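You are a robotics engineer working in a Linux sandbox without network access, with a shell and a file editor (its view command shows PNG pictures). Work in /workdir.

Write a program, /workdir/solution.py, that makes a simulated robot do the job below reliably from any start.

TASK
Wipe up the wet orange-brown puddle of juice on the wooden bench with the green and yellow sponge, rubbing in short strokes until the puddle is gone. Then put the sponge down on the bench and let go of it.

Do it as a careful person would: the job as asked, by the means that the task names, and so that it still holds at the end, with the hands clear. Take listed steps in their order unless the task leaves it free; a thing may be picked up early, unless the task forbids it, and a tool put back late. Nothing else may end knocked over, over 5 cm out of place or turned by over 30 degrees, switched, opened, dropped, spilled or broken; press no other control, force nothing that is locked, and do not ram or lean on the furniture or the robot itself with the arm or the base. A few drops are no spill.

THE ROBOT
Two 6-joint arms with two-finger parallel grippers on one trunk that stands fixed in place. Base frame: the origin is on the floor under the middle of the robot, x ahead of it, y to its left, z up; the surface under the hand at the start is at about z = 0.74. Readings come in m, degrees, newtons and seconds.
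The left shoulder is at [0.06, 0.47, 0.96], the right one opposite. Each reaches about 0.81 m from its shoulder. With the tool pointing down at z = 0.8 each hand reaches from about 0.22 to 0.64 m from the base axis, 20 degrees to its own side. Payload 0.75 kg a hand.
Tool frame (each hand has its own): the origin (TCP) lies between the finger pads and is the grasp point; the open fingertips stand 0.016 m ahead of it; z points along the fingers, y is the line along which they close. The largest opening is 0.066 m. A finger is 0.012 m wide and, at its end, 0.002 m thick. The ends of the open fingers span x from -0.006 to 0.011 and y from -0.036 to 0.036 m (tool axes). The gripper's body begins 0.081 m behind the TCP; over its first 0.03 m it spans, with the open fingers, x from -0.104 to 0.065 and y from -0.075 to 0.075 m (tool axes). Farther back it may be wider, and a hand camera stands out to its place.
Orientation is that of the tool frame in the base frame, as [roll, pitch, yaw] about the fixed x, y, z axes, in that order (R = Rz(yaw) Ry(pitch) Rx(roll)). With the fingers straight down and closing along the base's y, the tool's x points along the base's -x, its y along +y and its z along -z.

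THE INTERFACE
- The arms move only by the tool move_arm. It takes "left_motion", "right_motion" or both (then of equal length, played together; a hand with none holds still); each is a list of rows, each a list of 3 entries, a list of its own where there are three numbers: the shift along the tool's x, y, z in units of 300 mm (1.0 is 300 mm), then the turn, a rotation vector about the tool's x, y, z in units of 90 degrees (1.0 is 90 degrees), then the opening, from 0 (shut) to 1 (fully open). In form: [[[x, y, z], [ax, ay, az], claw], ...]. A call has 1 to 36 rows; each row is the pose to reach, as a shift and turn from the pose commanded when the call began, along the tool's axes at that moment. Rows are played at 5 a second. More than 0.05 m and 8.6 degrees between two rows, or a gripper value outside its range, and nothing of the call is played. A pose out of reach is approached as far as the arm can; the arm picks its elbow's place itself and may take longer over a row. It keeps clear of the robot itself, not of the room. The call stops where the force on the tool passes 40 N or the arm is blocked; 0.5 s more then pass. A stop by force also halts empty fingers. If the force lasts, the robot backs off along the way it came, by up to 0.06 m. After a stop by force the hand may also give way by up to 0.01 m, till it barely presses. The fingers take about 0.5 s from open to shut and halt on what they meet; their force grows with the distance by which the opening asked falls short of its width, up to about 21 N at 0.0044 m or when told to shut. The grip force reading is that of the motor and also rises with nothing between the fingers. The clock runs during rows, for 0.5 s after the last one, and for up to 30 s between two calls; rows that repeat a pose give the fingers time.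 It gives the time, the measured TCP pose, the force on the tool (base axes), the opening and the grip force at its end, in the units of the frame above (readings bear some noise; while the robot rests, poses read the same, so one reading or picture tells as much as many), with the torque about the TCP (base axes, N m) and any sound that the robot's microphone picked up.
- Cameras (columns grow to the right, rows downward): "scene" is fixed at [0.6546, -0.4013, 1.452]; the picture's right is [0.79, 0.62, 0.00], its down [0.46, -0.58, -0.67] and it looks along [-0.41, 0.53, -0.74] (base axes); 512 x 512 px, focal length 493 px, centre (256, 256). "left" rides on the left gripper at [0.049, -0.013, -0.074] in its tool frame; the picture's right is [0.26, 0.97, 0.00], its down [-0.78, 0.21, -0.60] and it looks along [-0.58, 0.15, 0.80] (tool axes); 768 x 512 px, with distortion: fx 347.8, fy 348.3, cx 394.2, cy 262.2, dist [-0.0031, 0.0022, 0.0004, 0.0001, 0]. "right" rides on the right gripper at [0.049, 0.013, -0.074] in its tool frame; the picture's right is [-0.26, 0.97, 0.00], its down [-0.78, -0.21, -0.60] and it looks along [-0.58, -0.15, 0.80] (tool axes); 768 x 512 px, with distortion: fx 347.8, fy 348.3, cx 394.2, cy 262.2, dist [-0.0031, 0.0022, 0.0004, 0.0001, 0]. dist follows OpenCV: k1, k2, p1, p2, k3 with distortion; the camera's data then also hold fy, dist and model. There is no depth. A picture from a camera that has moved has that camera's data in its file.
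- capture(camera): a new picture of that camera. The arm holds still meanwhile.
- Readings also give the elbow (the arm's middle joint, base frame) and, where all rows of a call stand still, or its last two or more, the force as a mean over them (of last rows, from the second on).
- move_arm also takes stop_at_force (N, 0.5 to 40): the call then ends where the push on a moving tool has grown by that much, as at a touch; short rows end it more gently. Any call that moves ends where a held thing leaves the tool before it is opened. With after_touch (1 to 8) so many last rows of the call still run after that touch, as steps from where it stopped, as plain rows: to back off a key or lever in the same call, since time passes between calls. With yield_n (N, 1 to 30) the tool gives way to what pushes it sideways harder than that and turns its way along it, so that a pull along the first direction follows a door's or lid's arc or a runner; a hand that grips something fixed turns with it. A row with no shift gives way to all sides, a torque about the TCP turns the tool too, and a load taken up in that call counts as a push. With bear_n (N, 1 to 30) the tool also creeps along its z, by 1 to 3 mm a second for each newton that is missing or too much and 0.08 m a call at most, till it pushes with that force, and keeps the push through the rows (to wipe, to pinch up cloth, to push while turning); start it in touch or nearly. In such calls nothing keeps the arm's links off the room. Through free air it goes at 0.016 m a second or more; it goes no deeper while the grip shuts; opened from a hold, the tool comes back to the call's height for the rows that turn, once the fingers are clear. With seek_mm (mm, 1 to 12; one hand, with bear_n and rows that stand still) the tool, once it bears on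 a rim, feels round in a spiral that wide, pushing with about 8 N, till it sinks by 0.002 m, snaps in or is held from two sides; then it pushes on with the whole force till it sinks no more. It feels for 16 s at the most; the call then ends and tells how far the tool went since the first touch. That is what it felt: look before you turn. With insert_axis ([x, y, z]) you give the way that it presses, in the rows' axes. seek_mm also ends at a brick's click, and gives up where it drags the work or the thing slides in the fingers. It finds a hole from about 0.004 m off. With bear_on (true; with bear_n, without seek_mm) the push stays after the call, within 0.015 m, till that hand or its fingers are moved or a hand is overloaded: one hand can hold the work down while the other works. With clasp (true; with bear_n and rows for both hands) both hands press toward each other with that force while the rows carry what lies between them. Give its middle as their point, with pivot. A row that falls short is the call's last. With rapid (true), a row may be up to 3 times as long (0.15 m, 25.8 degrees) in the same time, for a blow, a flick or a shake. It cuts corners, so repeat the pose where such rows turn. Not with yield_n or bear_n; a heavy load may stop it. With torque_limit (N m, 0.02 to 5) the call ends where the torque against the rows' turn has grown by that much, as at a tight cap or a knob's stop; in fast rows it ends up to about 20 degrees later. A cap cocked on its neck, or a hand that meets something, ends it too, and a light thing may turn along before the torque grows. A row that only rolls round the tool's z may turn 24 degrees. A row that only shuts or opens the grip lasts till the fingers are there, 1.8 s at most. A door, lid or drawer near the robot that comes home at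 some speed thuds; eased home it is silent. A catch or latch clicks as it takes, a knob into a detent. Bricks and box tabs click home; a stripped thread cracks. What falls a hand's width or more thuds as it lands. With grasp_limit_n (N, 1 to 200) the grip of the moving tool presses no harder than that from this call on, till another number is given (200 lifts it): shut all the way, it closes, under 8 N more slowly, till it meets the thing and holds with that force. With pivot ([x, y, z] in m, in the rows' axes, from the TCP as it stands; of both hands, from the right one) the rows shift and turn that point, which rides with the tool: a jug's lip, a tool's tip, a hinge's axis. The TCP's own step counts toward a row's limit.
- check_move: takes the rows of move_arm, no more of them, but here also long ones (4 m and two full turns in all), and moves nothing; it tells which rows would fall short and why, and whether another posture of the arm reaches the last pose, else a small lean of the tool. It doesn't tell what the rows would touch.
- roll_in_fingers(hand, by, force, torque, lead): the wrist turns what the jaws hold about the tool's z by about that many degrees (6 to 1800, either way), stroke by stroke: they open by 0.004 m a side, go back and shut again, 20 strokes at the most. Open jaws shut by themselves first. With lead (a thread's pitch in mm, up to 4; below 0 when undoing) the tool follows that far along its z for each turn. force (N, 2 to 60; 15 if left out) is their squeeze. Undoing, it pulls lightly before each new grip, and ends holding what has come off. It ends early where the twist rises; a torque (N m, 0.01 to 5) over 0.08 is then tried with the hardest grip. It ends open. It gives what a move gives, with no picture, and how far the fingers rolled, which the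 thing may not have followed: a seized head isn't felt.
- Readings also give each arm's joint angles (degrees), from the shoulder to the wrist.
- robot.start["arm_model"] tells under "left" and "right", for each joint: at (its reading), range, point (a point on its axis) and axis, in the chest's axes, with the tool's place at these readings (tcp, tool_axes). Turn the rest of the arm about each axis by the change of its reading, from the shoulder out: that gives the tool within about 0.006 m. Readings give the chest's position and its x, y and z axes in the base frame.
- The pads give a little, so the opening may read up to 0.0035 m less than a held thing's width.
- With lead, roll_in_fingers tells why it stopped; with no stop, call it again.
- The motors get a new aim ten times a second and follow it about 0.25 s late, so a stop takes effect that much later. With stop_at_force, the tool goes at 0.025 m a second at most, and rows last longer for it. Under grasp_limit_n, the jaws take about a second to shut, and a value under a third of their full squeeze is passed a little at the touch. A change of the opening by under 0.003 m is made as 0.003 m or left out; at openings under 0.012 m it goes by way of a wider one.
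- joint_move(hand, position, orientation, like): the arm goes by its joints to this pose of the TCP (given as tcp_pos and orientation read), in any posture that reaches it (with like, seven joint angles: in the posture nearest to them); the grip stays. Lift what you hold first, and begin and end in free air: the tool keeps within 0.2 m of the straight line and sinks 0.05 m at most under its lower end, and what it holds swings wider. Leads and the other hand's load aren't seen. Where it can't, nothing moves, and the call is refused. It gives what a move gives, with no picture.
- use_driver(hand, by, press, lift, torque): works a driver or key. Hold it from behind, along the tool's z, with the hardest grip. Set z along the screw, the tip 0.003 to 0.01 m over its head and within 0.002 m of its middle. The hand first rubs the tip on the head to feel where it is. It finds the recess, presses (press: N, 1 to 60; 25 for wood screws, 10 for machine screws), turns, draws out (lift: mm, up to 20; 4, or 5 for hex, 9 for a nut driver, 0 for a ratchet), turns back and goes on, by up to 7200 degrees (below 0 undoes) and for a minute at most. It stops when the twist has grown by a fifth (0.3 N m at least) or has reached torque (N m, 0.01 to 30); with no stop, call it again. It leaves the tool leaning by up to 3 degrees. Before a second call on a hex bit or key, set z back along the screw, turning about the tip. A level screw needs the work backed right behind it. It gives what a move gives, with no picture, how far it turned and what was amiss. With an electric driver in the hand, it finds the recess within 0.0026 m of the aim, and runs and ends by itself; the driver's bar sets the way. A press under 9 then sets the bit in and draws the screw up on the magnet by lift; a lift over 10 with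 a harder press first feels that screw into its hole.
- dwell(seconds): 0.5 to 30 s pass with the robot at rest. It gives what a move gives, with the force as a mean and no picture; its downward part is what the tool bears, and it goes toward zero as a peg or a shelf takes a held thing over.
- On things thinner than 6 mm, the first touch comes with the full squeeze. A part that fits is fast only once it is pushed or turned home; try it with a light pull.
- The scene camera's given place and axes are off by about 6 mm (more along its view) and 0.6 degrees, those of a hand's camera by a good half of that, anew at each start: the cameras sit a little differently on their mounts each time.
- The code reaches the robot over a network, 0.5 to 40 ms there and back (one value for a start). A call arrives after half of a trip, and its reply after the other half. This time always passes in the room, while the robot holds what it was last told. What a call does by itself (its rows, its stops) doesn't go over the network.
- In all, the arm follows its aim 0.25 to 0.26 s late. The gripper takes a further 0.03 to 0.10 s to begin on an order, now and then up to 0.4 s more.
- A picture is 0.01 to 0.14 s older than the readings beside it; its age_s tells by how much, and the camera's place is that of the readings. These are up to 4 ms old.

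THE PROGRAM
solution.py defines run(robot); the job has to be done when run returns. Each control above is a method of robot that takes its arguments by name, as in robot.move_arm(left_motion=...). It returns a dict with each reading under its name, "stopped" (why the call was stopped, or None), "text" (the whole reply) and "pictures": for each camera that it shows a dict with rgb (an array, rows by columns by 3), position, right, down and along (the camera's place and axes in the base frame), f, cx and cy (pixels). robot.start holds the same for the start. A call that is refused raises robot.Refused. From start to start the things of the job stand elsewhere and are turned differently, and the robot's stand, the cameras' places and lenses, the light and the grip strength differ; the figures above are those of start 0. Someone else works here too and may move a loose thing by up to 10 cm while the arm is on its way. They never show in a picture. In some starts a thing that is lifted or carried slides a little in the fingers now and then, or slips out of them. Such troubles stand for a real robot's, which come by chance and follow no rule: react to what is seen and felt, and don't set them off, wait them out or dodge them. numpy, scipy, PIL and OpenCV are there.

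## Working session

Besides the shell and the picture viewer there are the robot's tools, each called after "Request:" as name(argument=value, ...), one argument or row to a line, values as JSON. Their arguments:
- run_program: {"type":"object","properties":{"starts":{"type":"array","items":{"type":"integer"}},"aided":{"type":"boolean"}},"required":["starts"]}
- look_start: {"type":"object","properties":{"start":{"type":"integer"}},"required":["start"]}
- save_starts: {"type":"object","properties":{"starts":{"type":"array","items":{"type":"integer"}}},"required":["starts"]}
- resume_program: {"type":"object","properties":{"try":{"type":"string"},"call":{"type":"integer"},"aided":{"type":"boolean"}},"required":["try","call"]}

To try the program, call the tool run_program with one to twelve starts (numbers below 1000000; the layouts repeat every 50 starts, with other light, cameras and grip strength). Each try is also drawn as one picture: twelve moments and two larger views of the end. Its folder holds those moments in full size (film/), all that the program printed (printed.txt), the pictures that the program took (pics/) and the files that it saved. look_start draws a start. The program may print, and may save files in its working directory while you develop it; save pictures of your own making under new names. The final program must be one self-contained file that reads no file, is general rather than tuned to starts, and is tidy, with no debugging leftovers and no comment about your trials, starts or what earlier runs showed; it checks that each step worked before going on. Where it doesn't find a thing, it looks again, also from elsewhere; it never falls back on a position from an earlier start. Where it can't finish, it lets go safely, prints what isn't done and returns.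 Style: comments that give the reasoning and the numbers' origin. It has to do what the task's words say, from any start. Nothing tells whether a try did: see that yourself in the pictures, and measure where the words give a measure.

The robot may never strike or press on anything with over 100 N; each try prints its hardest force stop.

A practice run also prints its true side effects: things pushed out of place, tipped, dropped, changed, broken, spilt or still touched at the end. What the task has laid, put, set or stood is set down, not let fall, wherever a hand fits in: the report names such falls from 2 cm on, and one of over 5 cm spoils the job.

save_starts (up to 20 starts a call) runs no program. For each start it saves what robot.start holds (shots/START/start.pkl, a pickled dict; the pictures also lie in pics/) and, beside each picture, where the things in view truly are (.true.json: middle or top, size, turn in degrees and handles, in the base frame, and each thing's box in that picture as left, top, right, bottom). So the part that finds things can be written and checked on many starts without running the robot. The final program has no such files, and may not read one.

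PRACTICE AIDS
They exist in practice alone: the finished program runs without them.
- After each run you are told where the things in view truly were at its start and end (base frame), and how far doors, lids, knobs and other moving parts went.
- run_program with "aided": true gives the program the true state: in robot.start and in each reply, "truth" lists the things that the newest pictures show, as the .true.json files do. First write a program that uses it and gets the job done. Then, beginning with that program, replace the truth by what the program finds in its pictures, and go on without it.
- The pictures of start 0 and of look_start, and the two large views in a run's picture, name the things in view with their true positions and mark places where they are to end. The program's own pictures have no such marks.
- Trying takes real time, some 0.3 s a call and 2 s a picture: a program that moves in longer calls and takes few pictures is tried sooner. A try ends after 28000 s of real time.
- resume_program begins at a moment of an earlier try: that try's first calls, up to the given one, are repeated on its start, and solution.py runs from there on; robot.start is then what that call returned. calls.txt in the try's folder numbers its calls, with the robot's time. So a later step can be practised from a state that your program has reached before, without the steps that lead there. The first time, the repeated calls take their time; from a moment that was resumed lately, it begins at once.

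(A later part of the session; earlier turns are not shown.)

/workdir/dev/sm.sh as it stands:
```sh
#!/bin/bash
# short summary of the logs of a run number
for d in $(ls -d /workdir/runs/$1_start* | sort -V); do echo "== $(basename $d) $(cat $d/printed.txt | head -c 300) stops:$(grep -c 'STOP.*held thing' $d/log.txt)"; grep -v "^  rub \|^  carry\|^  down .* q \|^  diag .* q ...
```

Request:
run_program(
  starts=[26,29,30,34,36,38],
)

```text
start 26: the program ran to its end; ended at 122 s after 108 calls; force stops 0; side effects: none; picture: runs/016_start26/film.png
truly, at the start (base frame, m): sponge middle [0.405, -0.169, 0.756]; work bench top [0.685, 0.37, 0.74], turned -90.0 degrees; right key socket middle [0.445, 0.296, 0.747], slid to -0.0 (shut 0.0, open 0.0); end key socket middle [0.464, 0.297, 0.747], slid to -0.0 (shut 0.0, open 0.0); page down key socket middle [0.483, 0.298, 0.747], slid to -0.0 (shut 0.0, open 0.0); page up key socket middle [0.501, 0.299, 0.747], slid to -0.0 (shut 0.0, open 0.0); home key socket middle [0.52, 0.3, 0.747], slid to -0.0 (shut 0.0, open 0.0); backslash key socket middle [0.5, 0.322, 0.747], slid to -0.0 (shut 0.0, open 0.0); back key socket middle [0.519, 0.328, 0.747], slid to -0.0 (shut 0.0, open 0.0); alt key socket middle [0.44, 0.39, 0.747], slid to -0.0 (shut 0.0, open 0.0); half-built keyboard middle [0.475, 0.44, 0.75], turned -87.0 degrees; red key switch middle [0.598, 0.353, 0.749], turned -85.0 degrees; dish cloth middle [0.711, -0.261, 0.741], its own corners [[0.556, -0.102, 0.741], [0.553, -0.405, 0.742], [0.857, -0.413, 0.741], [0.859, -0.111, 0.743]], 100% lying open; red key switch middle [0.592, 0.385, 0.749], turned -96.0 degrees; brown key switch middle [0.63, 0.356, 0.749], turned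 -74.0 degrees
truly, at the end (base frame, m): sponge middle [0.307, -0.005, 0.756]; work bench top [0.685, 0.37, 0.74], turned -90.0 degrees; fn key socket middle [0.441, 0.372, 0.747], slid to -0.0 (shut 0.0, open 0.0); ctrl key socket middle [0.442, 0.353, 0.747], slid to -0.0 (shut 0.0, open 0.0); alt key socket middle [0.44, 0.39, 0.747], slid to -0.0 (shut 0.0, open 0.0); left key socket middle [0.443, 0.334, 0.747], slid to -0.0 (shut 0.0, open 0.0); down key socket middle [0.444, 0.315, 0.747], slid to -0.0 (shut 0.0, open 0.0); right key socket middle [0.445, 0.296, 0.747], slid to -0.0 (shut 0.0, open 0.0); slash key socket middle [0.46, 0.368, 0.747], slid to -0.0 (shut 0.0, open 0.0); dot key socket middle [0.459, 0.387, 0.747], slid to -0.0 (shut 0.0, open 0.0); shift key socket middle [0.461, 0.342, 0.747], slid to -0.0 (shut 0.0, open 0.0); up key socket middle [0.463, 0.316, 0.747], slid to -0.0 (shut 0.0, open 0.0); end key socket middle [0.464, 0.297, 0.747], slid to -0.0 (shut 0.0, open 0.0); semicolon key socket middle [0.478, 0.378, 0.747], slid to -0.0 (shut 0.0, open 0.0); quote key socket middle [0.479, 0.359, 0.747], slid to -0.0 (shut 0.0, open 0.0); letter l key socket middle [0.477, 0.397, 0.747], slid to -0.0 (shut 0.0, open 0.0)
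truly, parts that move: right key socket slides from 0 (shut) to 0 (open) mm: -0 at the start, -0 to -0 on the way, -0 at the end; end key socket slides from 0 (shut) to 0 (open) mm: -0 at the start, -0 to -0 on the way, -0 at the end; page down key socket slides from 0 (shut) to 0 (open) mm: -0 at the start, -0 to -0 on the way, -0 at the end; page up key socket slides from 0 (shut) to 0 (open) mm: -0 at the start, -0 to -0 on the way, -0 at the end; home key socket slides from 0 (shut) to 0 (open) mm: -0 at the start, -0 to -0 on the way, -0 at the end; backslash key socket slides from 0 (shut) to 0 (open) mm: -0 at the start, -0 to -0 on the way, -0 at the end; back key socket slides from 0 (shut) to 0 (open) mm: -0 at the start, -0 to -0 on the way, -0 at the end; alt key socket slides from 0 (shut) to 0 (open) mm: -0 at the start, -0 to -0 on the way, -0 at the end

start 29: the program ran to its end; ended at 83 s after 118 calls; force stops 0; side effects: none; picture: runs/016_start29/film.png
truly, at the start (base frame, m): sponge middle [0.279, 0.017, 0.756]; work bench top [0.685, 0.42, 0.74], turned -90.0 degrees; right key socket middle [0.445, 0.346, 0.747], slid to -0.0 (shut 0.0, open 0.0); end key socket middle [0.464, 0.347, 0.747], slid to -0.0 (shut 0.0, open 0.0); down key socket middle [0.444, 0.365, 0.747], slid to -0.0 (shut 0.0, open 0.0); up key socket middle [0.463, 0.366, 0.747], slid to -0.0 (shut 0.0, open 0.0); page down key socket middle [0.483, 0.348, 0.747], slid to -0.0 (shut 0.0, open 0.0); left key socket middle [0.443, 0.384, 0.747], slid to -0.0 (shut 0.0, open 0.0); page up key socket middle [0.502, 0.349, 0.747], slid to -0.0 (shut 0.0, open 0.0); ctrl key socket middle [0.442, 0.403, 0.747], slid to -0.0 (shut 0.0, open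 0.0); shift key socket middle [0.461, 0.392, 0.747], slid to -0.0 (shut 0.0, open 0.0); enter key socket middle [0.481, 0.378, 0.747], slid to -0.0 (shut 0.0, open 0.0); backslash key socket middle [0.5, 0.372, 0.747], slid to -0.0 (shut 0.0, open 0.0); home key socket middle [0.52, 0.35, 0.747], slid to -0.0 (shut 0.0, open 0.0); fn key socket middle [0.441, 0.422, 0.747], slid to -0.0 (shut 0.0, open 0.0); slash key socket middle [0.46, 0.418, 0.747], slid to -0.0 (shut 0.0, open 0.0)
truly, at the end (base frame, m): sponge middle [0.304, 0.007, 0.756]; work bench top [0.685, 0.42, 0.74], turned -90.0 degrees; down key socket middle [0.444, 0.365, 0.747], slid to -0.0 (shut 0.0, open 0.0); left key socket middle [0.443, 0.384, 0.747], slid to -0.0 (shut 0.0, open 0.0); right key socket middle [0.445, 0.346, 0.747], slid to -0.0 (shut 0.0, open 0.0); ctrl key socket middle [0.442, 0.403, 0.747], slid to -0.0 (shut 0.0, open 0.0); up key socket middle [0.463, 0.366, 0.747], slid to -0.0 (shut 0.0, open 0.0); shift key socket middle [0.461, 0.392, 0.747], slid to -0.0 (shut 0.0, open 0.0); end key socket middle [0.464, 0.347, 0.747], slid to -0.0 (shut 0.0, open 0.0); enter key socket middle [0.481, 0.378, 0.747], slid to -0.0 (shut 0.0, open 0.0); page down key socket middle [0.483, 0.348, 0.747], slid to -0.0 (shut 0.0, open 0.0); backslash key socket middle [0.5, 0.372, 0.747], slid to -0.0 (shut 0.0, open 0.0); page up key socket middle [0.502, 0.349, 0.747], slid to -0.0 (shut 0.0, open 0.0); close bracket key socket middle [0.499, 0.396, 0.747], slid to -0.0 (shut 0.0, open 0.0); back key socket middle [0.519, 0.378, 0.747], slid to -0.0 (shut 0.0, open 0.0); home key socket middle [0.52, 0.35, 0.747], slid to -0.0 (shut 0.0, open 0.0)
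truly, parts that move: right key socket slides from 0 (shut) to 0 (open) mm: -0 at the start, -0 to -0 on the way, -0 at the end; end key socket slides from 0 (shut) to 0 (open) mm: -0 at the start, -0 to -0 on the way, -0 at the end; down key socket slides from 0 (shut) to 0 (open) mm: -0 at the start, -0 to -0 on the way, -0 at the end; up key socket slides from 0 (shut) to 0 (open) mm: -0 at the start, -0 to -0 on the way, -0 at the end; page down key socket slides from 0 (shut) to 0 (open) mm: -0 at the start, -0 to -0 on the way, -0 at the end; left key socket slides from 0 (shut) to 0 (open) mm: -0 at the start, -0 to -0 on the way, -0 at the end; page up key socket slides from 0 (shut) to 0 (open) mm: -0 at the start, -0 to -0 on the way, -0 at the end; ctrl key socket slides from 0 (shut) to 0 (open) mm: -0 at the start, -0 to -0 on the way, -0 at the end

start 30: the program ran to its end; ended at 122 s after 118 calls; force stops 1, the hardest at 40 N; side effects: none; picture: runs/016_start30/film.png
truly, at the start (base frame, m): sponge middle [0.358, -0.031, 0.756]; work bench top [0.685, 0.37, 0.74], turned -90.0 degrees; right key socket middle [0.445, 0.296, 0.747], slid to -0.0 (shut 0.0, open 0.0); end key socket middle [0.464, 0.297, 0.747], slid to -0.0 (shut 0.0, open 0.0); down key socket middle [0.444, 0.315, 0.747], slid to -0.0 (shut 0.0, open 0.0); up key socket middle [0.463, 0.316, 0.747], slid to -0.0 (shut 0.0, open 0.0); page down key socket middle [0.483, 0.298, 0.747], slid to -0.0 (shut 0.0, open 0.0); left key socket middle [0.443, 0.334, 0.747], slid to -0.0 (shut 0.0, open 0.0); page up key socket middle [0.501, 0.299, 0.747], slid to -0.0 (shut 0.0, open 0.0); ctrl key socket middle [0.442, 0.353, 0.747], slid to -0.0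 (shut 0.0, open 0.0); shift key socket middle [0.461, 0.342, 0.747], slid to -0.0 (shut 0.0, open 0.0); enter key socket middle [0.481, 0.328, 0.747], slid to -0.0 (shut 0.0, open 0.0); backslash key socket middle [0.5, 0.322, 0.747], slid to -0.0 (shut 0.0, open 0.0); home key socket middle [0.52, 0.3, 0.747], slid to -0.0 (shut 0.0, open 0.0); fn key socket middle [0.441, 0.372, 0.747], slid to -0.0 (shut 0.0, open 0.0); slash key socket middle [0.46, 0.368, 0.747], slid to -0.0 (shut 0.0, open 0.0)
truly, at the end (base frame, m): sponge middle [0.304, -0.009, 0.756]; work bench top [0.685, 0.37, 0.74], turned -90.0 degrees; fn key socket middle [0.441, 0.372, 0.747], slid to -0.0 (shut 0.0, open 0.0); ctrl key socket middle [0.442, 0.353, 0.747], slid to -0.0 (shut 0.0, open 0.0); left key socket middle [0.443, 0.334, 0.747], slid to -0.0 (shut 0.0, open 0.0); down key socket middle [0.444, 0.315, 0.747], slid to -0.0 (shut 0.0, open 0.0); right key socket middle [0.445, 0.296, 0.747], slid to -0.0 (shut 0.0, open 0.0); slash key socket middle [0.46, 0.368, 0.747], slid to -0.0 (shut 0.0, open 0.0); dot key socket middle [0.459, 0.387, 0.747], slid to -0.0 (shut 0.0, open 0.0); shift key socket middle [0.461, 0.342, 0.747], slid to -0.0 (shut 0.0, open 0.0); up key socket middle [0.463, 0.316, 0.747], slid to -0.0 (shut 0.0, open 0.0); end key socket middle [0.464, 0.297, 0.747], slid to -0.0 (shut 0.0, open 0.0); quote key socket middle [0.479, 0.359, 0.747], slid to -0.0 (shut 0.0, open 0.0); semicolon key socket middle [0.478, 0.378, 0.747], slid to -0.0 (shut 0.0, open 0.0); enter key socket middle [0.481, 0.328, 0.747], slid to -0.0 (shut 0.0, open 0.0); page down key socket middle [0.483, 0.298, 0.747], slid to -0.0 (shut 0.0, open 0.0)
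truly, parts that move: right key socket slides from 0 (shut) to 0 (open) mm: -0 at the start, -0 to -0 on the way, -0 at the end; end key socket slides from 0 (shut) to 0 (open) mm: -0 at the start, -0 to -0 on the way, -0 at the end; down key socket slides from 0 (shut) to 0 (open) mm: -0 at the start, -0 to -0 on the way, -0 at the end; up key socket slides from 0 (shut) to 0 (open) mm: -0 at the start, -0 to -0 on the way, -0 at the end; page down key socket slides from 0 (shut) to 0 (open) mm: -0 at the start, -0 to -0 on the way, -0 at the end; left key socket slides from 0 (shut) to 0 (open) mm: -0 at the start, -0 to -0 on the way, -0 at the end; page up key socket slides from 0 (shut) to 0 (open) mm: -0 at the start, -0 to -0 on the way, -0 at the end; ctrl key socket slides from 0 (shut) to 0 (open) mm: -0 at the start, -0 to -0 on the way, -0 at the end

start 34: the program ran to its end; ended at 178 s after 179 calls; force stops 0; side effects: none; picture: runs/016_start34/film.png
truly, at the start (base frame, m): sponge middle [0.394, -0.192, 0.756]; work bench top [0.685, 0.32, 0.74], turned -90.0 degrees; right key socket middle [0.445, 0.246, 0.747], slid to -0.0 (shut 0.0, open 0.0); end key socket middle [0.464, 0.247, 0.747], slid to -0.0 (shut 0.0, open 0.0); down key socket middle [0.444, 0.265, 0.747], slid to -0.0 (shut 0.0, open 0.0); page down key socket middle [0.483, 0.248, 0.747], slid to -0.0 (shut 0.0, open 0.0); up key socket middle [0.463, 0.266, 0.747], slid to -0.0 (shut 0.0, open 0.0); page up key socket middle [0.501, 0.249, 0.747], slid to -0.0 (shut 0.0, open 0.0); left key socket middle [0.443, 0.284, 0.747], slid to -0.0 (shut 0.0, open 0.0); enter key socket middle [0.481, 0.278, 0.747], slid to -0.0 (shut 0.0, open 0.0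); home key socket middle [0.52, 0.25, 0.747], slid to -0.0 (shut 0.0, open 0.0); shift key socket middle [0.461, 0.292, 0.747], slid to -0.0 (shut 0.0, open 0.0); backslash key socket middle [0.5, 0.272, 0.747], slid to -0.0 (shut 0.0, open 0.0); ctrl key socket middle [0.442, 0.303, 0.747], slid to -0.0 (shut 0.0, open 0.0); back key socket middle [0.519, 0.278, 0.747], slid to -0.0 (shut 0.0, open 0.0); fn key socket middle [0.441, 0.322, 0.747], slid to -0.0 (shut 0.0, open 0.0)
truly, at the end (base frame, m): sponge middle [0.3, -0.034, 0.756]; work bench top [0.685, 0.32, 0.74], turned -90.0 degrees; left key socket middle [0.443, 0.284, 0.747], slid to -0.0 (shut 0.0, open 0.0); down key socket middle [0.444, 0.265, 0.747], slid to -0.0 (shut 0.0, open 0.0); shift key socket middle [0.461, 0.292, 0.747], slid to -0.0 (shut 0.0, open 0.0); half-built keyboard middle [0.475, 0.39, 0.75], turned -87.0 degrees; right key socket middle [0.445, 0.246, 0.747], slid to -0.0 (shut 0.0, open 0.0); quote key socket middle [0.479, 0.309, 0.747], slid to -0.0 (shut 0.0, open 0.0); up key socket middle [0.463, 0.266, 0.747], slid to -0.0 (shut 0.0, open 0.0); enter key socket middle [0.481, 0.278, 0.747], slid to -0.0 (shut 0.0, open 0.0); end key socket middle [0.464, 0.247, 0.747], slid to -0.0 (shut 0.0, open 0.0); open bracket key socket middle [0.498, 0.315, 0.747], slid to -0.0 (shut 0.0, open 0.0); close bracket key socket middle [0.499, 0.296, 0.747], slid to -0.0 (shut 0.0, open 0.0); page down key socket middle [0.483, 0.248, 0.747], slid to -0.0 (shut 0.0, open 0.0); backslash key socket middle [0.5, 0.272, 0.747], slid to -0.0 (shut 0.0, open 0.0); equals key socket middle [0.517, 0.307, 0.747], slid to -0.0 (shut 0.0, open 0.0)
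truly, parts that move: right key socket slides from 0 (shut) to 0 (open) mm: -0 at the start, -0 to -0 on the way, -0 at the end; end key socket slides from 0 (shut) to 0 (open) mm: -0 at the start, -0 to -0 on the way, -0 at the end; down key socket slides from 0 (shut) to 0 (open) mm: -0 at the start, -0 to -0 on the way, -0 at the end; page down key socket slides from 0 (shut) to 0 (open) mm: -0 at the start, -0 to -0 on the way, -0 at the end; up key socket slides from 0 (shut) to 0 (open) mm: -0 at the start, -0 to -0 on the way, -0 at the end; page up key socket slides from 0 (shut) to 0 (open) mm: -0 at the start, -0 to -0 on the way, -0 at the end; left key socket slides from 0 (shut) to 0 (open) mm: -0 at the start, -0 to -0 on the way, -0 at the end; enter key socket slides from 0 (shut) to 0 (open) mm: -0 at the start, -0 to -0 on the way, -0 at the end

start 36: the program ran to its end; ended at 78 s after 62 calls; force stops 0; side effects: none; picture: runs/016_start36/film.png
truly, at the start (base frame, m): sponge middle [0.304, 0.035, 0.756]; work bench top [0.685, 0.37, 0.74], turned -90.0 degrees; right key socket middle [0.445, 0.296, 0.747], slid to -0.0 (shut 0.0, open 0.0); down key socket middle [0.444, 0.315, 0.747], slid to -0.0 (shut 0.0, open 0.0); left key socket middle [0.443, 0.334, 0.747], slid to -0.0 (shut 0.0, open 0.0); ctrl key socket middle [0.442, 0.353, 0.747], slid to -0.0 (shut 0.0, open 0.0); end key socket middle [0.464, 0.297, 0.747], slid to -0.0 (shut 0.0, open 0.0); up key socket middle [0.463, 0.316, 0.747], slid to -0.0 (shut 0.0, open 0.0); shift key socket middle [0.461, 0.342, 0.747], slid to -0.0 (shut 0.0, open 0.0); fn key socket middle [0.441, 0.372, 0.747], slid to -0.0 (shut 0.0, open 0.0); page down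 key socket middle [0.483, 0.298, 0.747], slid to -0.0 (shut 0.0, open 0.0); enter key socket middle [0.481, 0.328, 0.747], slid to -0.0 (shut 0.0, open 0.0); slash key socket middle [0.46, 0.368, 0.747], slid to -0.0 (shut 0.0, open 0.0); alt key socket middle [0.44, 0.39, 0.747], slid to -0.0 (shut 0.0, open 0.0); quote key socket middle [0.479, 0.359, 0.747], slid to -0.0 (shut 0.0, open 0.0); dot key socket middle [0.459, 0.387, 0.747], slid to -0.0 (shut 0.0, open 0.0)
truly, at the end (base frame, m): sponge middle [0.304, -0.008, 0.756]; work bench top [0.685, 0.37, 0.74], turned -90.0 degrees; ctrl key socket middle [0.442, 0.353, 0.747], slid to -0.0 (shut 0.0, open 0.0); left key socket middle [0.443, 0.334, 0.747], slid to -0.0 (shut 0.0, open 0.0); down key socket middle [0.444, 0.315, 0.747], slid to -0.0 (shut 0.0, open 0.0); right key socket middle [0.445, 0.296, 0.747], slid to -0.0 (shut 0.0, open 0.0); shift key socket middle [0.461, 0.342, 0.747], slid to -0.0 (shut 0.0, open 0.0); up key socket middle [0.463, 0.316, 0.747], slid to -0.0 (shut 0.0, open 0.0); end key socket middle [0.464, 0.297, 0.747], slid to -0.0 (shut 0.0, open 0.0); quote key socket middle [0.479, 0.359, 0.747], slid to -0.0 (shut 0.0, open 0.0); enter key socket middle [0.481, 0.328, 0.747], slid to -0.0 (shut 0.0, open 0.0); page down key socket middle [0.483, 0.298, 0.747], slid to -0.0 (shut 0.0, open 0.0); half-built keyboard middle [0.475, 0.44, 0.75], turned -87.0 degrees; open bracket key socket middle [0.498, 0.365, 0.747], slid to -0.0 (shut 0.0, open 0.0); close bracket key socket middle [0.499, 0.346, 0.747], slid to -0.0 (shut 0.0, open 0.0); backslash key socket middle [0.5, 0.322, 0.747], slid to -0.0 (shut 0.0, open 0.0)
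truly, parts that move: right key socket slides from 0 (shut) to 0 (open) mm: -0 at the start, -0 to -0 on the way, -0 at the end; down key socket slides from 0 (shut) to 0 (open) mm: -0 at the start, -0 to -0 on the way, -0 at the end; left key socket slides from 0 (shut) to 0 (open) mm: -0 at the start, -0 to -0 on the way, -0 at the end; ctrl key socket slides from 0 (shut) to 0 (open) mm: -0 at the start, -0 to -0 on the way, -0 at the end; end key socket slides from 0 (shut) to 0 (open) mm: -0 at the start, -0 to -0 on the way, -0 at the end; up key socket slides from 0 (shut) to 0 (open) mm: -0 at the start, -0 to -0 on the way, -0 at the end; shift key socket slides from 0 (shut) to 0 (open) mm: -0 at the start, -0 to -0 on the way, -0 at the end; fn key socket slides from 0 (shut) to 0 (open) mm: -0 at the start, -0 to -0 on the way, -0 at the end

start 38: the program ran to its end; ended at 84 s after 83 calls; force stops 0; side effects: none; picture: runs/016_start38/film.png
truly, at the start (base frame, m): sponge middle [0.442, -0.142, 0.756]; work bench top [0.685, 0.37, 0.74], turned -90.0 degrees; right key socket middle [0.445, 0.296, 0.747], slid to -0.0 (shut 0.0, open 0.0); end key socket middle [0.464, 0.297, 0.747], slid to -0.0 (shut 0.0, open 0.0); down key socket middle [0.444, 0.315, 0.747], slid to -0.0 (shut 0.0, open 0.0); page down key socket middle [0.483, 0.298, 0.747], slid to -0.0 (shut 0.0, open 0.0); up key socket middle [0.463, 0.316, 0.747], slid to -0.0 (shut 0.0, open 0.0); left key socket middle [0.443, 0.334, 0.747], slid to -0.0 (shut 0.0, open 0.0); page up key socket middle [0.501, 0.299, 0.747], slid to -0.0 (shut 0.0, open 0.0); shift key socket middle [0.461, 0.342, 0.747], slid to -0.0 (shut 0.0, open 0.0); home key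 socket middle [0.52, 0.3, 0.747], slid to -0.0 (shut 0.0, open 0.0); ctrl key socket middle [0.442, 0.353, 0.747], slid to -0.0 (shut 0.0, open 0.0); fn key socket middle [0.441, 0.372, 0.747], slid to -0.0 (shut 0.0, open 0.0); slash key socket middle [0.46, 0.368, 0.747], slid to -0.0 (shut 0.0, open 0.0); quote key socket middle [0.479, 0.359, 0.747], slid to -0.0 (shut 0.0, open 0.0); alt key socket middle [0.44, 0.39, 0.747], slid to -0.0 (shut 0.0, open 0.0)
truly, at the end (base frame, m): sponge middle [0.407, 0.095, 0.756]; half-built keyboard middle [0.475, 0.44, 0.75], turned -87.0 degrees
truly, parts that move: right key socket slides from 0 (shut) to 0 (open) mm: -0 at the start, -0 to -0 on the way, -0 at the end; end key socket slides from 0 (shut) to 0 (open) mm: -0 at the start, -0 to -0 on the way, -0 at the end; down key socket slides from 0 (shut) to 0 (open) mm: -0 at the start, -0 to -0 on the way, -0 at the end; page down key socket slides from 0 (shut) to 0 (open) mm: -0 at the start, -0 to -0 on the way, -0 at the end; up key socket slides from 0 (shut) to 0 (open) mm: -0 at the start, -0 to -0 on the way, -0 at the end; left key socket slides from 0 (shut) to 0 (open) mm: -0 at the start, -0 to -0 on the way, -0 at the end; page up key socket slides from 0 (shut) to 0 (open) mm: -0 at the start, -0 to -0 on the way, -0 at the end; shift key socket slides from 0 (shut) to 0 (open) mm: -0 at the start, -0 to -0 on the way, -0 at the end
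Not done: wiping up the juice; injected
```

```bash
cd /workdir && cat dev/mk.sh && dev/sm.sh 016 | head -150
```

```text
#!/bin/bash
# mk.sh [final]  : build solution.py with or without the practice overlay
cd /workdir
if [ "$1" = final ]; then cp dev/final.py solution.py; else cat dev/final.py dev/dbg.py $1 > solution.py; fi
python3 -m py_compile solution.py && rm -rf __pycache__ && echo built
== 016_start26  stops:2
FAULT moved-x|puddle [400.5 119.1] 5476 ref (([ -0.5, -19.1]), 5228) spot [300. 0.]|grasp right [ 503.4 -159.7] swing 74 lean 5 wipes False|grasp right [ 402.5 -169.2] swing 50 lean 5 wipes False|grasp left [300.1 -1. ] swing -55 lean 5 wipes True|left 0.14 0 max 0.024 nan 0.00|left 0.05 0 max 0.028 nan 0.00|left 0.1 0 max 0.030 nan 0.00|END dry True rounds 1 t 121.7|
== 016_start29  stops:0
FAULT moved+x|puddle [404.5 145.5] 5156 ref (([7.5, 4.3]), 5564) spot [300. 0.]|NOPLAN|find search_sponge True (([279.6, 8.2, 772. ]), (1.0))|grasp left [279.6 8.2] swing 23 lean 5 wipes True|left 0.14 0 max 0.030 nan 0.00|left 0.05 0 max 0.029 nan 0.00|left 0.1 0 max 0.018 nan 0.00|END dry True rounds 1 t 82.8|
== 016_start30  stops:2
FAULT finger-7+5|puddle [402.7 111.5] 5312 ref (([-7.8, -6. ]), 5168) spot [300. 0.]|grasp left [358.3 -28.7] swing 3 lean 5 wipes True|NOTHELD in pick_up attempt|BACK_OUT|SLIDE_OFF failed|REGRIP False|grasp left [324.6 -57.7] swing 8 lean 15 wipes True| STOP rub t 90.5 tcp [388.3 72.8 759.2] F [ 9.7 -13.6 -0.9] gap 45.6 grip 5.5 stopped in row 3 (left hand): the force on |left 0.14 0 max 0.032 nan 0.00|left 0.05 0 max 0.029 nan 0.00|left 0.1 0 max 0.041 nan 0.00|END dry True rounds 1 t 121.7|
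== 016_start34  stops:3
FAULT finger+7-7|puddle [399.7 60.7] 5376 ref (([-5. , -8.2]), 5184) spot [300. -32.]|grasp right [ 392.8 -183.2] swing 20 lean 5 wipes False|NOTHELD in pick_up attempt|BACK_OUT|SLIDE_OFF failed|REGRIP False|grasp right [ 389.9 -189. ] swing 17 lean 5 wipes False|NOTHELD in pick_up attempt|BACK_OUT|SLIDE_OFF failed|REGRIP False|grasp right [ 430.8 -202.2] swing 22 lean 15 wipes False|grasp left [294.5 -26.4] swing -55 lean 5 wipes True|left 0.14 0 max 0.051 nan 0.00|left 0.05 0 max 0.032 nan 0.00|left 0.1 0 max 0.034 nan 0.00|END dry True rounds 1 t 178.0|
== 016_start36  stops:1
FAULT finger+9-4|puddle [409.2 100. ] 5040 ref (([-15., 8.]), 5324) spot [300. 0.]|grasp left [312.2 29.5] swing -28 lean 5 wipes True|left 0.14 0 max 0.034 nan 0.00|left 0.05 0 max 0.029 nan 0.00|left 0.1 0 max 0.023 nan 0.00|END dry True rounds 1 t 78.0|
== 016_start38 Not done: wiping up the juice; injected stops:2
FAULT stuck|puddle [405.6 105.8] 4956 ref (([-2.3, 5.8]), 5068) spot [300. 0.]|grasp right [ 448.2 -142.1] swing 14 lean 5 wipes False|grasp left [299.2 7.2] swing -54 lean 5 wipes True|BACK_OUT|
```

```bash
cd /workdir && sed -n 1,330p dev/final.py
```

```text
"""Wipe up a puddle of juice with a sponge, then lay the sponge down on the bench.

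The puddle lies on the robot's left, so the left hand wipes. If that hand cannot take the sponge
where it lies, the right hand first brings it to a free spot that both reach. The sponge is only
2 mm narrower than the open fingers, far less than the arm's error, so the fingers go on and off it
in small steps, each measured by the hand's camera. The job ends when the sponge is seen lying flat
and pictures show no juice where the puddle was.

Lengths are in metres, angles in radians and places in the base frame, unless a comment says otherwise.
"""
import re
from collections import Counter, namedtuple
from contextlib import suppress
from functools import partial

import cv2
import numpy as np
from scipy.ndimage import distance_transform_edt, map_coordinates
from scipy.spatial.transform import Rotation as Rot

UP = np.array([0.0, 0.0, 1.0])
BENCH_Z = 0.74  # the given height of the surface

# The sponge as it measures in the pictures: its size, its corners' radius, its green pad's thickness.
LENGTH, WIDTH, HEIGHT = 0.094, 0.064, 0.032
CORNER, PAD = 0.0075, 0.006

# Tool frame: the outline that the open finger on the +y side shows to the hand's camera, and the point
# midway between the fingertips. The tips stand 0.016 ahead of the TCP and half the opening to the side.
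FINGER = np.array([[0.0128, 0.0425, -0.004], [0.0092, 0.0327, 0.016],
                   [-0.0011, 0.0326, 0.016], [-0.0113, 0.0353, -0.014]])
TIPS = np.array([0.004, 0.0, 0.016])

# The part of the bench that the arms can work on, in cells about as large as the scene camera's pixels.
CELL = 0.002
MAP = np.stack(np.meshgrid(np.arange(0.12, 0.72, CELL), np.arange(-0.46, 0.46, CELL), indexing="ij"), -1)

ROLL = np.radians(8)  # puts one fingertip 9 mm below the other, across the opening of 66 mm
DEPTH = 0.018         # the fingertips go just past the sponge's middle and stay 14 mm off the bench
SQUEEZE = 0.68        # an opening of 45 mm: the foam gives by a third and pushes back with about 5 N
CARRY = 0.015         # lift in transit: more than the arm's sag of 10 mm, and no fall if the sponge slips
STROKE = 0.06         # a short stroke, about the sponge's own width
MARGIN = 0.025        # rubbed all round the juice: the scene camera's 6 mm + 0.6 degrees, and the arm's error
ATTEMPTS = 12         # the job takes one or two grips; the others are for slips and a moved sponge

# The middle of the sponge's top face; its axes (along, across, up) as columns; the share of its outline seen.
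Sponge = namedtuple("Sponge", "top axes support")


class NotHeld(Exception):
    """The sponge is not, or no longer, squeezed between the fingers."""


class Stuck(Exception):
    """The job cannot be taken further; the message says why."""


# ---------------------------------------------------------------------------------------- geometry

def turn(vector):
    return Rot.from_rotvec(vector).as_matrix()


def turn_of(matrix):
    return Rot.from_matrix(matrix).as_rotvec()


def wrap(angle):
    return (angle + np.pi) % (2 * np.pi) - np.pi


def bearing(vector):
    return np.arctan2(vector[1], vector[0])


def angle_between(a, b):
    return np.arccos(np.clip(a @ b, -1, 1))


def tool_axes(heading, lean, roll=0.0):
    """Fingers down and closing across `heading`, their tips leaning ahead, the hand rolled about the heading."""
    return turn(heading * UP) @ turn([roll, 0, 0]) @ turn([0, -lean, 0]) @ np.diag([-1.0, 1.0, -1.0])


def heading_of(axes):
    return bearing(axes[:, 1]) - np.pi / 2


def middle(mask):
    return np.r_[MAP[mask].mean(0), BENCH_Z]


def distance_to(mask):
    return CELL * distance_transform_edt(~mask)


# ---------------------------------------------------------------------------------------- pictures

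class View:
    """A picture with its camera. The given distortion moves no point by more than a pixel and is left out."""

    def __init__(self, picture):
        self.rgb = picture["rgb"].astype(np.float32)
        self.place = np.array(picture["position"], float)
        self.axes = Rot.from_matrix(np.c_[picture["right"], picture["down"], picture["along"]]).as_matrix()
        self.focal = np.array([picture["f"], picture.get("fy", picture["f"])])
        self.centre = np.array([picture["cx"], picture["cy"]])

    def project(self, points):
        local = (points - self.place) @ self.axes
        return self.centre + self.focal * local[..., :2] / np.maximum(local[..., 2:], 1e-3)

    def at_height(self, point, z):
        """The place at height z on the line of sight through a point."""
        ray = point - self.place
        return self.place + ray * (z - self.place[2]) / ray[2]

    def from_above(self, z):
        """The picture laid onto the map at height z, where flat things at that height have their true shape."""
        uv = self.project(np.dstack([MAP, np.full(MAP.shape[:2], z)])).astype(np.float32)
        return cv2.remap(self.rgb, uv[..., 0], uv[..., 1], cv2.INTER_LINEAR)


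def sample(image, uv):
    return map_coordinates(image, [uv[..., 1], uv[..., 0]], order=1, cval=np.nan)


def brightness(rgb):
    """Logarithmic, so that an edge is as strong in shade as in light. The small offset stills the grain."""
    return cv2.GaussianBlur(np.log(rgb[..., 0] + 6), (0, 0), 1.0)


def greenness(rgb):
    """Above zero on the sponge's pad, below it on wood, juice and yellow foam, however bright the light."""
    r, g, _ = cv2.split(rgb)
    return cv2.GaussianBlur((g - r) / (g + r + 4), (0, 0), 1.2)


def blobs(mask, smallest):
    """The connected patches of a mask, without what is thinner than `smallest` cells."""
    opened = cv2.morphologyEx(mask.astype(np.uint8), cv2.MORPH_OPEN, np.ones((smallest, smallest), np.uint8))
    count, labels = cv2.connectedComponents(opened)
    return [labels == k for k in range(1, count)]


def normals(tangents):
    return np.c_[tangents[:, 1], -tangents[:, 0]] / np.linalg.norm(tangents, axis=1, keepdims=True)


def find_edges(read, uv, outward, reach):
    """Look `reach` pixels to both sides of an outline for the steepest rise over 4 pixels (a blurred edge).

    Gives the edges' places, their rise, and which of the lines looked along lie inside the picture.
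    """
    steps = np.arange(-reach - 2, reach + 2.01, 0.5)
    values = read(uv[:, None] + steps[:, None] * outward[:, None])
    rise, steps = np.nan_to_num(values[:, 8:] - values[:, :-8]), steps[4:-4]
    top = rise.max(1)
    # The middle of the peak places the edge more finely than its highest sample does.
    weight = np.clip(rise - 0.6 * top[:, None], 0, None) * (abs(steps - steps[rise.argmax(1), None]) <= 3)
    offset = (weight * steps).sum(1) / (weight.sum(1) + 1e-9)
    return uv + offset[:, None] * outward, top, np.isfinite(values).all(1)


def fit_outline(outline, start, spread, reaches):
    """Draw a model's outline onto the picture's edges, searching ever closer to it (Gauss-Newton).

    `spread` is how far each parameter may be expected to lie from `start`. Gives the parameters and the
    share of the outline that has an edge within 2 pixels; a quarter of it may lie outside the picture.
    """
    x = start.copy()
    for reach in reaches:
        model, outward, read = outline(x, reach)
        edges, rise, inside = find_edges(read, model(x), outward, reach)
        seen = inside & (rise > 0.12)  # less than that is grain, of the wood or of the camera

        def miss(x):
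            return ((model(x) - edges) * outward).sum(1)

        for k in range(4):
            r = miss(x)
            slope = np.stack([miss(x + 1e-5 * e) - r for e in np.eye(len(x))], 1) / 1e-5
            # An edge counts as good to 1.8 pixels (0.3 = 1 / 1.8^2); far ones are other things' and fade out.
            weight = 0.3 * seen / (1 + (r / max(0.7, reach / (2 + 2 * k))) ** 2)
            x = x - np.linalg.solve(slope.T @ (weight[:, None] * slope) + np.diag(spread ** -2.0),
                                    slope.T @ (weight * r) + (x - start) / spread ** 2)
    return x, np.sum(seen & (abs(miss(x)) < 2)) / max(inside.sum(), 0.75 * len(inside))


def fit_fingers(view, tcp, axes):
    """How far (tool frame) the hand's camera sits from its given place, told by the dark open fingers.

    With that shift, fingers and sponge are measured in one picture, and the arm's own error drops out.
    """
    read = partial(sample, brightness(view.rgb))
    points, along = [], []
    for side in (1, -1):
        corners = FINGER * [1, side, 1]
        for a, b in zip(corners[:-1], corners[1:]):
            points += [a + t * (b - a) for t in np.linspace(0.15, 0.85, 14)]
            along += [side * (a - b)] * 14
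    points, along = np.array(points), np.array(along)

    def model(shift):
        return view.project(tcp + (points - shift) @ axes.T)

    # Begin at the shift with the best contrast, out to three times the mount's given error of about 4 mm.
    outward = normals(model(-0.01 * along) - model(0))
    steps = np.arange(-0.012, 0.0121, 0.001)
    shifts = np.stack(np.meshgrid(steps, steps, steps[::2]), -1).reshape(-1, 1, 3)
    uv, out = model(shifts)[:, ::2], 3 * outward[::2]
    contrast = np.clip(read(uv + out) - read(uv - out), -0.5, 0.6).sum(1)
    return fit_outline(lambda shift, reach: (model, outward, read), shifts[np.nanargmax(contrast), 0],
                       np.full(3, 0.01), (6, 3))


# ---------------------------------------------------------------------------------------- seeing the sponge

def pad_corners():
    """Points round the upper and the lower rim of the green pad, in the sponge's frame."""
    arcs = []
    for k, signs in enumerate(((1, 1), (-1, 1), (-1, -1), (1, -1))):
        angles = np.radians(np.arange(0, 91, 15) + 90 * k)
        arcs.append(signs * (np.array([LENGTH, WIDTH]) / 2 - CORNER)
                    + CORNER * np.c_[np.cos(angles), np.sin(angles)])
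    ring = np.vstack(arcs)
    return np.vstack([np.c_[ring, np.full(len(ring), z)] for z in (0, -PAD)])


def fit_sponge(view, top, axes, spread, reaches):
    """The sponge's full pose from the outline of its pad; the known size stands in for the missing depth."""
    body, green, light = pad_corners(), greenness(view.rgb), brightness(view.rgb)

    def pixels(x, points):
        return view.project(top + x[:3] + points @ (turn(x[3:]) @ axes).T)

    def outline(x, reach):
        uv = pixels(x, body)
        hull = cv2.convexHull(uv.astype(np.float32), returnPoints=False)[:, 0]
        hull = np.r_[hull, hull[0]]
        sides = np.diff(uv[hull], axis=0)
        way = np.r_[0, np.cumsum(np.linalg.norm(sides, axis=1))]
        at = (np.arange(160) + 0.5) / 160 * way[-1]
        points = np.stack([np.interp(at, way, column) for column in body[hull].T], 1)
        outward = normals(sides[np.searchsorted(way, at) - 1])
        # Where the pad's flank shows as a band, it is too dark to have a colour; there the outline is
        # the step in brightness to the yellow foam below. Elsewhere it is where the green ends.
        band = ((pixels(x, points) - pixels(x, points * [1, 1, 0])) * outward).sum(1, keepdims=True)
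        flank = band > max(2.5, reach / 2)
        return (partial(pixels, points=points), outward,
                lambda uv: np.where(flank, 0.5 * sample(light, uv), -sample(green, uv)))

    x, support = fit_outline(outline, np.zeros(6), np.array(spread), reaches)
    return Sponge(top + x[:3], turn(x[3:]) @ axes, support)


def green_patches(view):
    """Middle and heading of green, box-shaped patches of roughly the pad's size, whole or partly hidden."""
    rgb = cv2.blur(view.from_above(BENCH_Z + HEIGHT), (2, 2))
    found = []
    # Blue things have more green than red, too; but their blue exceeds their green, while the pad's is under half.
    for blob in blobs((greenness(rgb) > 0.02) & (rgb[..., 2] < 0.75 * rgb[..., 1]), 5):
        area = blob.sum() * CELL ** 2
        if not 0.3 < area / (LENGTH * WIDTH) < 2.0:
            continue
        box = cv2.boxPoints(cv2.minAreaRect((1000 * MAP[blob]).astype(np.float32))) / 1000
        short, long = sorted((box[1] - box[0], box[2] - box[1]), key=np.linalg.norm)
        if np.linalg.norm(long) < 1.6 * LENGTH and area > 0.6 * np.linalg.norm(long) * np.linalg.norm(short):
            found.append((np.r_[box.mean(0), BENCH_Z + HEIGHT], bearing(long)))
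    return found


def lies_flat(sponge):
    """On the bench and level, within twice the arm's errors of about 10 mm and 5 degrees."""
    return abs(sponge.top[2] - BENCH_Z - HEIGHT) < 0.02 and angle_between(sponge.axes[:, 2], UP) < np.radians(10)


def find_sponge(view, fixed=False):
    """The sponge lying pad up on the bench, or None. `fixed` says that the view is the scene camera's."""
    # The fixed camera knows the level to its 0.6 degrees; a hand's camera is off by the wrist's 2 to 6.
    spread = [0.02, 0.02, 0.02, 0.005, 0.005, 0.3] if fixed else [0.02, 0.02, 0.015, 0.06, 0.06, 0.3]
    fits = []
    for top, heading in green_patches(view):
        size = view.focal[0] * WIDTH / np.linalg.norm(top - view.place)
        reaches = [max(3, round(size * share)) for share in (0.25, 0.15, 0.06, 0.03, 0.01)]
        # Of a partly hidden pad the longer side may be the sponge's width, so both ways are tried.
        fits += [fit_sponge(view, top, turn((heading + extra) * UP), spread, reaches) for extra in (0, np.pi / 2)]
    if fixed:  # from so far away, the known height gives the distance better than the size does
        fits = [fit._replace(top=view.at_height(fit.top, BENCH_Z + HEIGHT)) for fit in fits]
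    # A corner of the pad alone fits well at any distance, so a fit must also put the sponge on the bench.
    best = max(filter(lies_flat, fits), key=lambda fit: fit.support, default=None)
    return best if best and best.support > 0.6 else None


def facing(sponge, heading):
    """The same sponge, with its long axis pointing the way that is nearer to `heading`."""
    ahead = sponge.axes[:, 0] @ turn(heading * UP)[:, 0] > 0
    return sponge if ahead else sponge._replace(axes=sponge.axes @ turn(np.pi * UP))


def follow_sponge(view, last):
    """The sponge near its last pose, or None. The fingers may hide up to a third of its outline."""
    fit = fit_sponge(view, last.top, last.axes, [0.01] * 3 + [0.06] * 3, (30, 15, 8, 5, 3))
    if fit.support < 0.8 and (anew := find_sponge(view)) and anew.support > fit.support:
        fit = facing(anew, bearing(last.axes[:, 0]))
    return fit if fit.support > 0.55 else None


# ---------------------------------------------------------------------------------------- seeing the juice

def redness(view):
    """How much redder (in the log of red over green) each cell is than the wood; NaN where it is too dark.

    Lamp light and shade differ in colour, so the wood's hue is fitted as a curve over its brightness,
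    in this very picture. Against that, the wood's grain stays within 0.04 and juice stands out by 0.2.
    """
    r, g, b = cv2.split(cv2.GaussianBlur(view.from_above(BENCH_Z), (0, 0), 1.0))
    light, hue = np.log(r + 2) - 4.5, np.log((g + 2) / (r + 2))
    wood = (r > 20) & (hue < -0.15) & (hue > -0.9) & (b < 0.7 * g)  # any brown or orange: mostly wood
    if wood.sum() < 1000:
        return np.full(r.shape, np.nan)
    terms = np.dstack([np.ones_like(light), light, light ** 2])
    a, y = terms[wood][::7], hue[wood][::7]
    weight = np.ones(len(y))
    for _ in range(8):  # what lies farther off the curve than the grain does loses its say
        curve = np.linalg.lstsq(a * weight[:, None], y * weight, rcond=None)[0]
        weight = (1 + ((a @ curve - y) / 0.03) ** 2) ** -0.5
    # Juice is bright even in shade; what is under a third of the lit wood is the robot or deep shadow.
    return np.where(r > 0.3 * np.percentile(r[r > 0], 95), terms @ curve - hue, np.nan)
```

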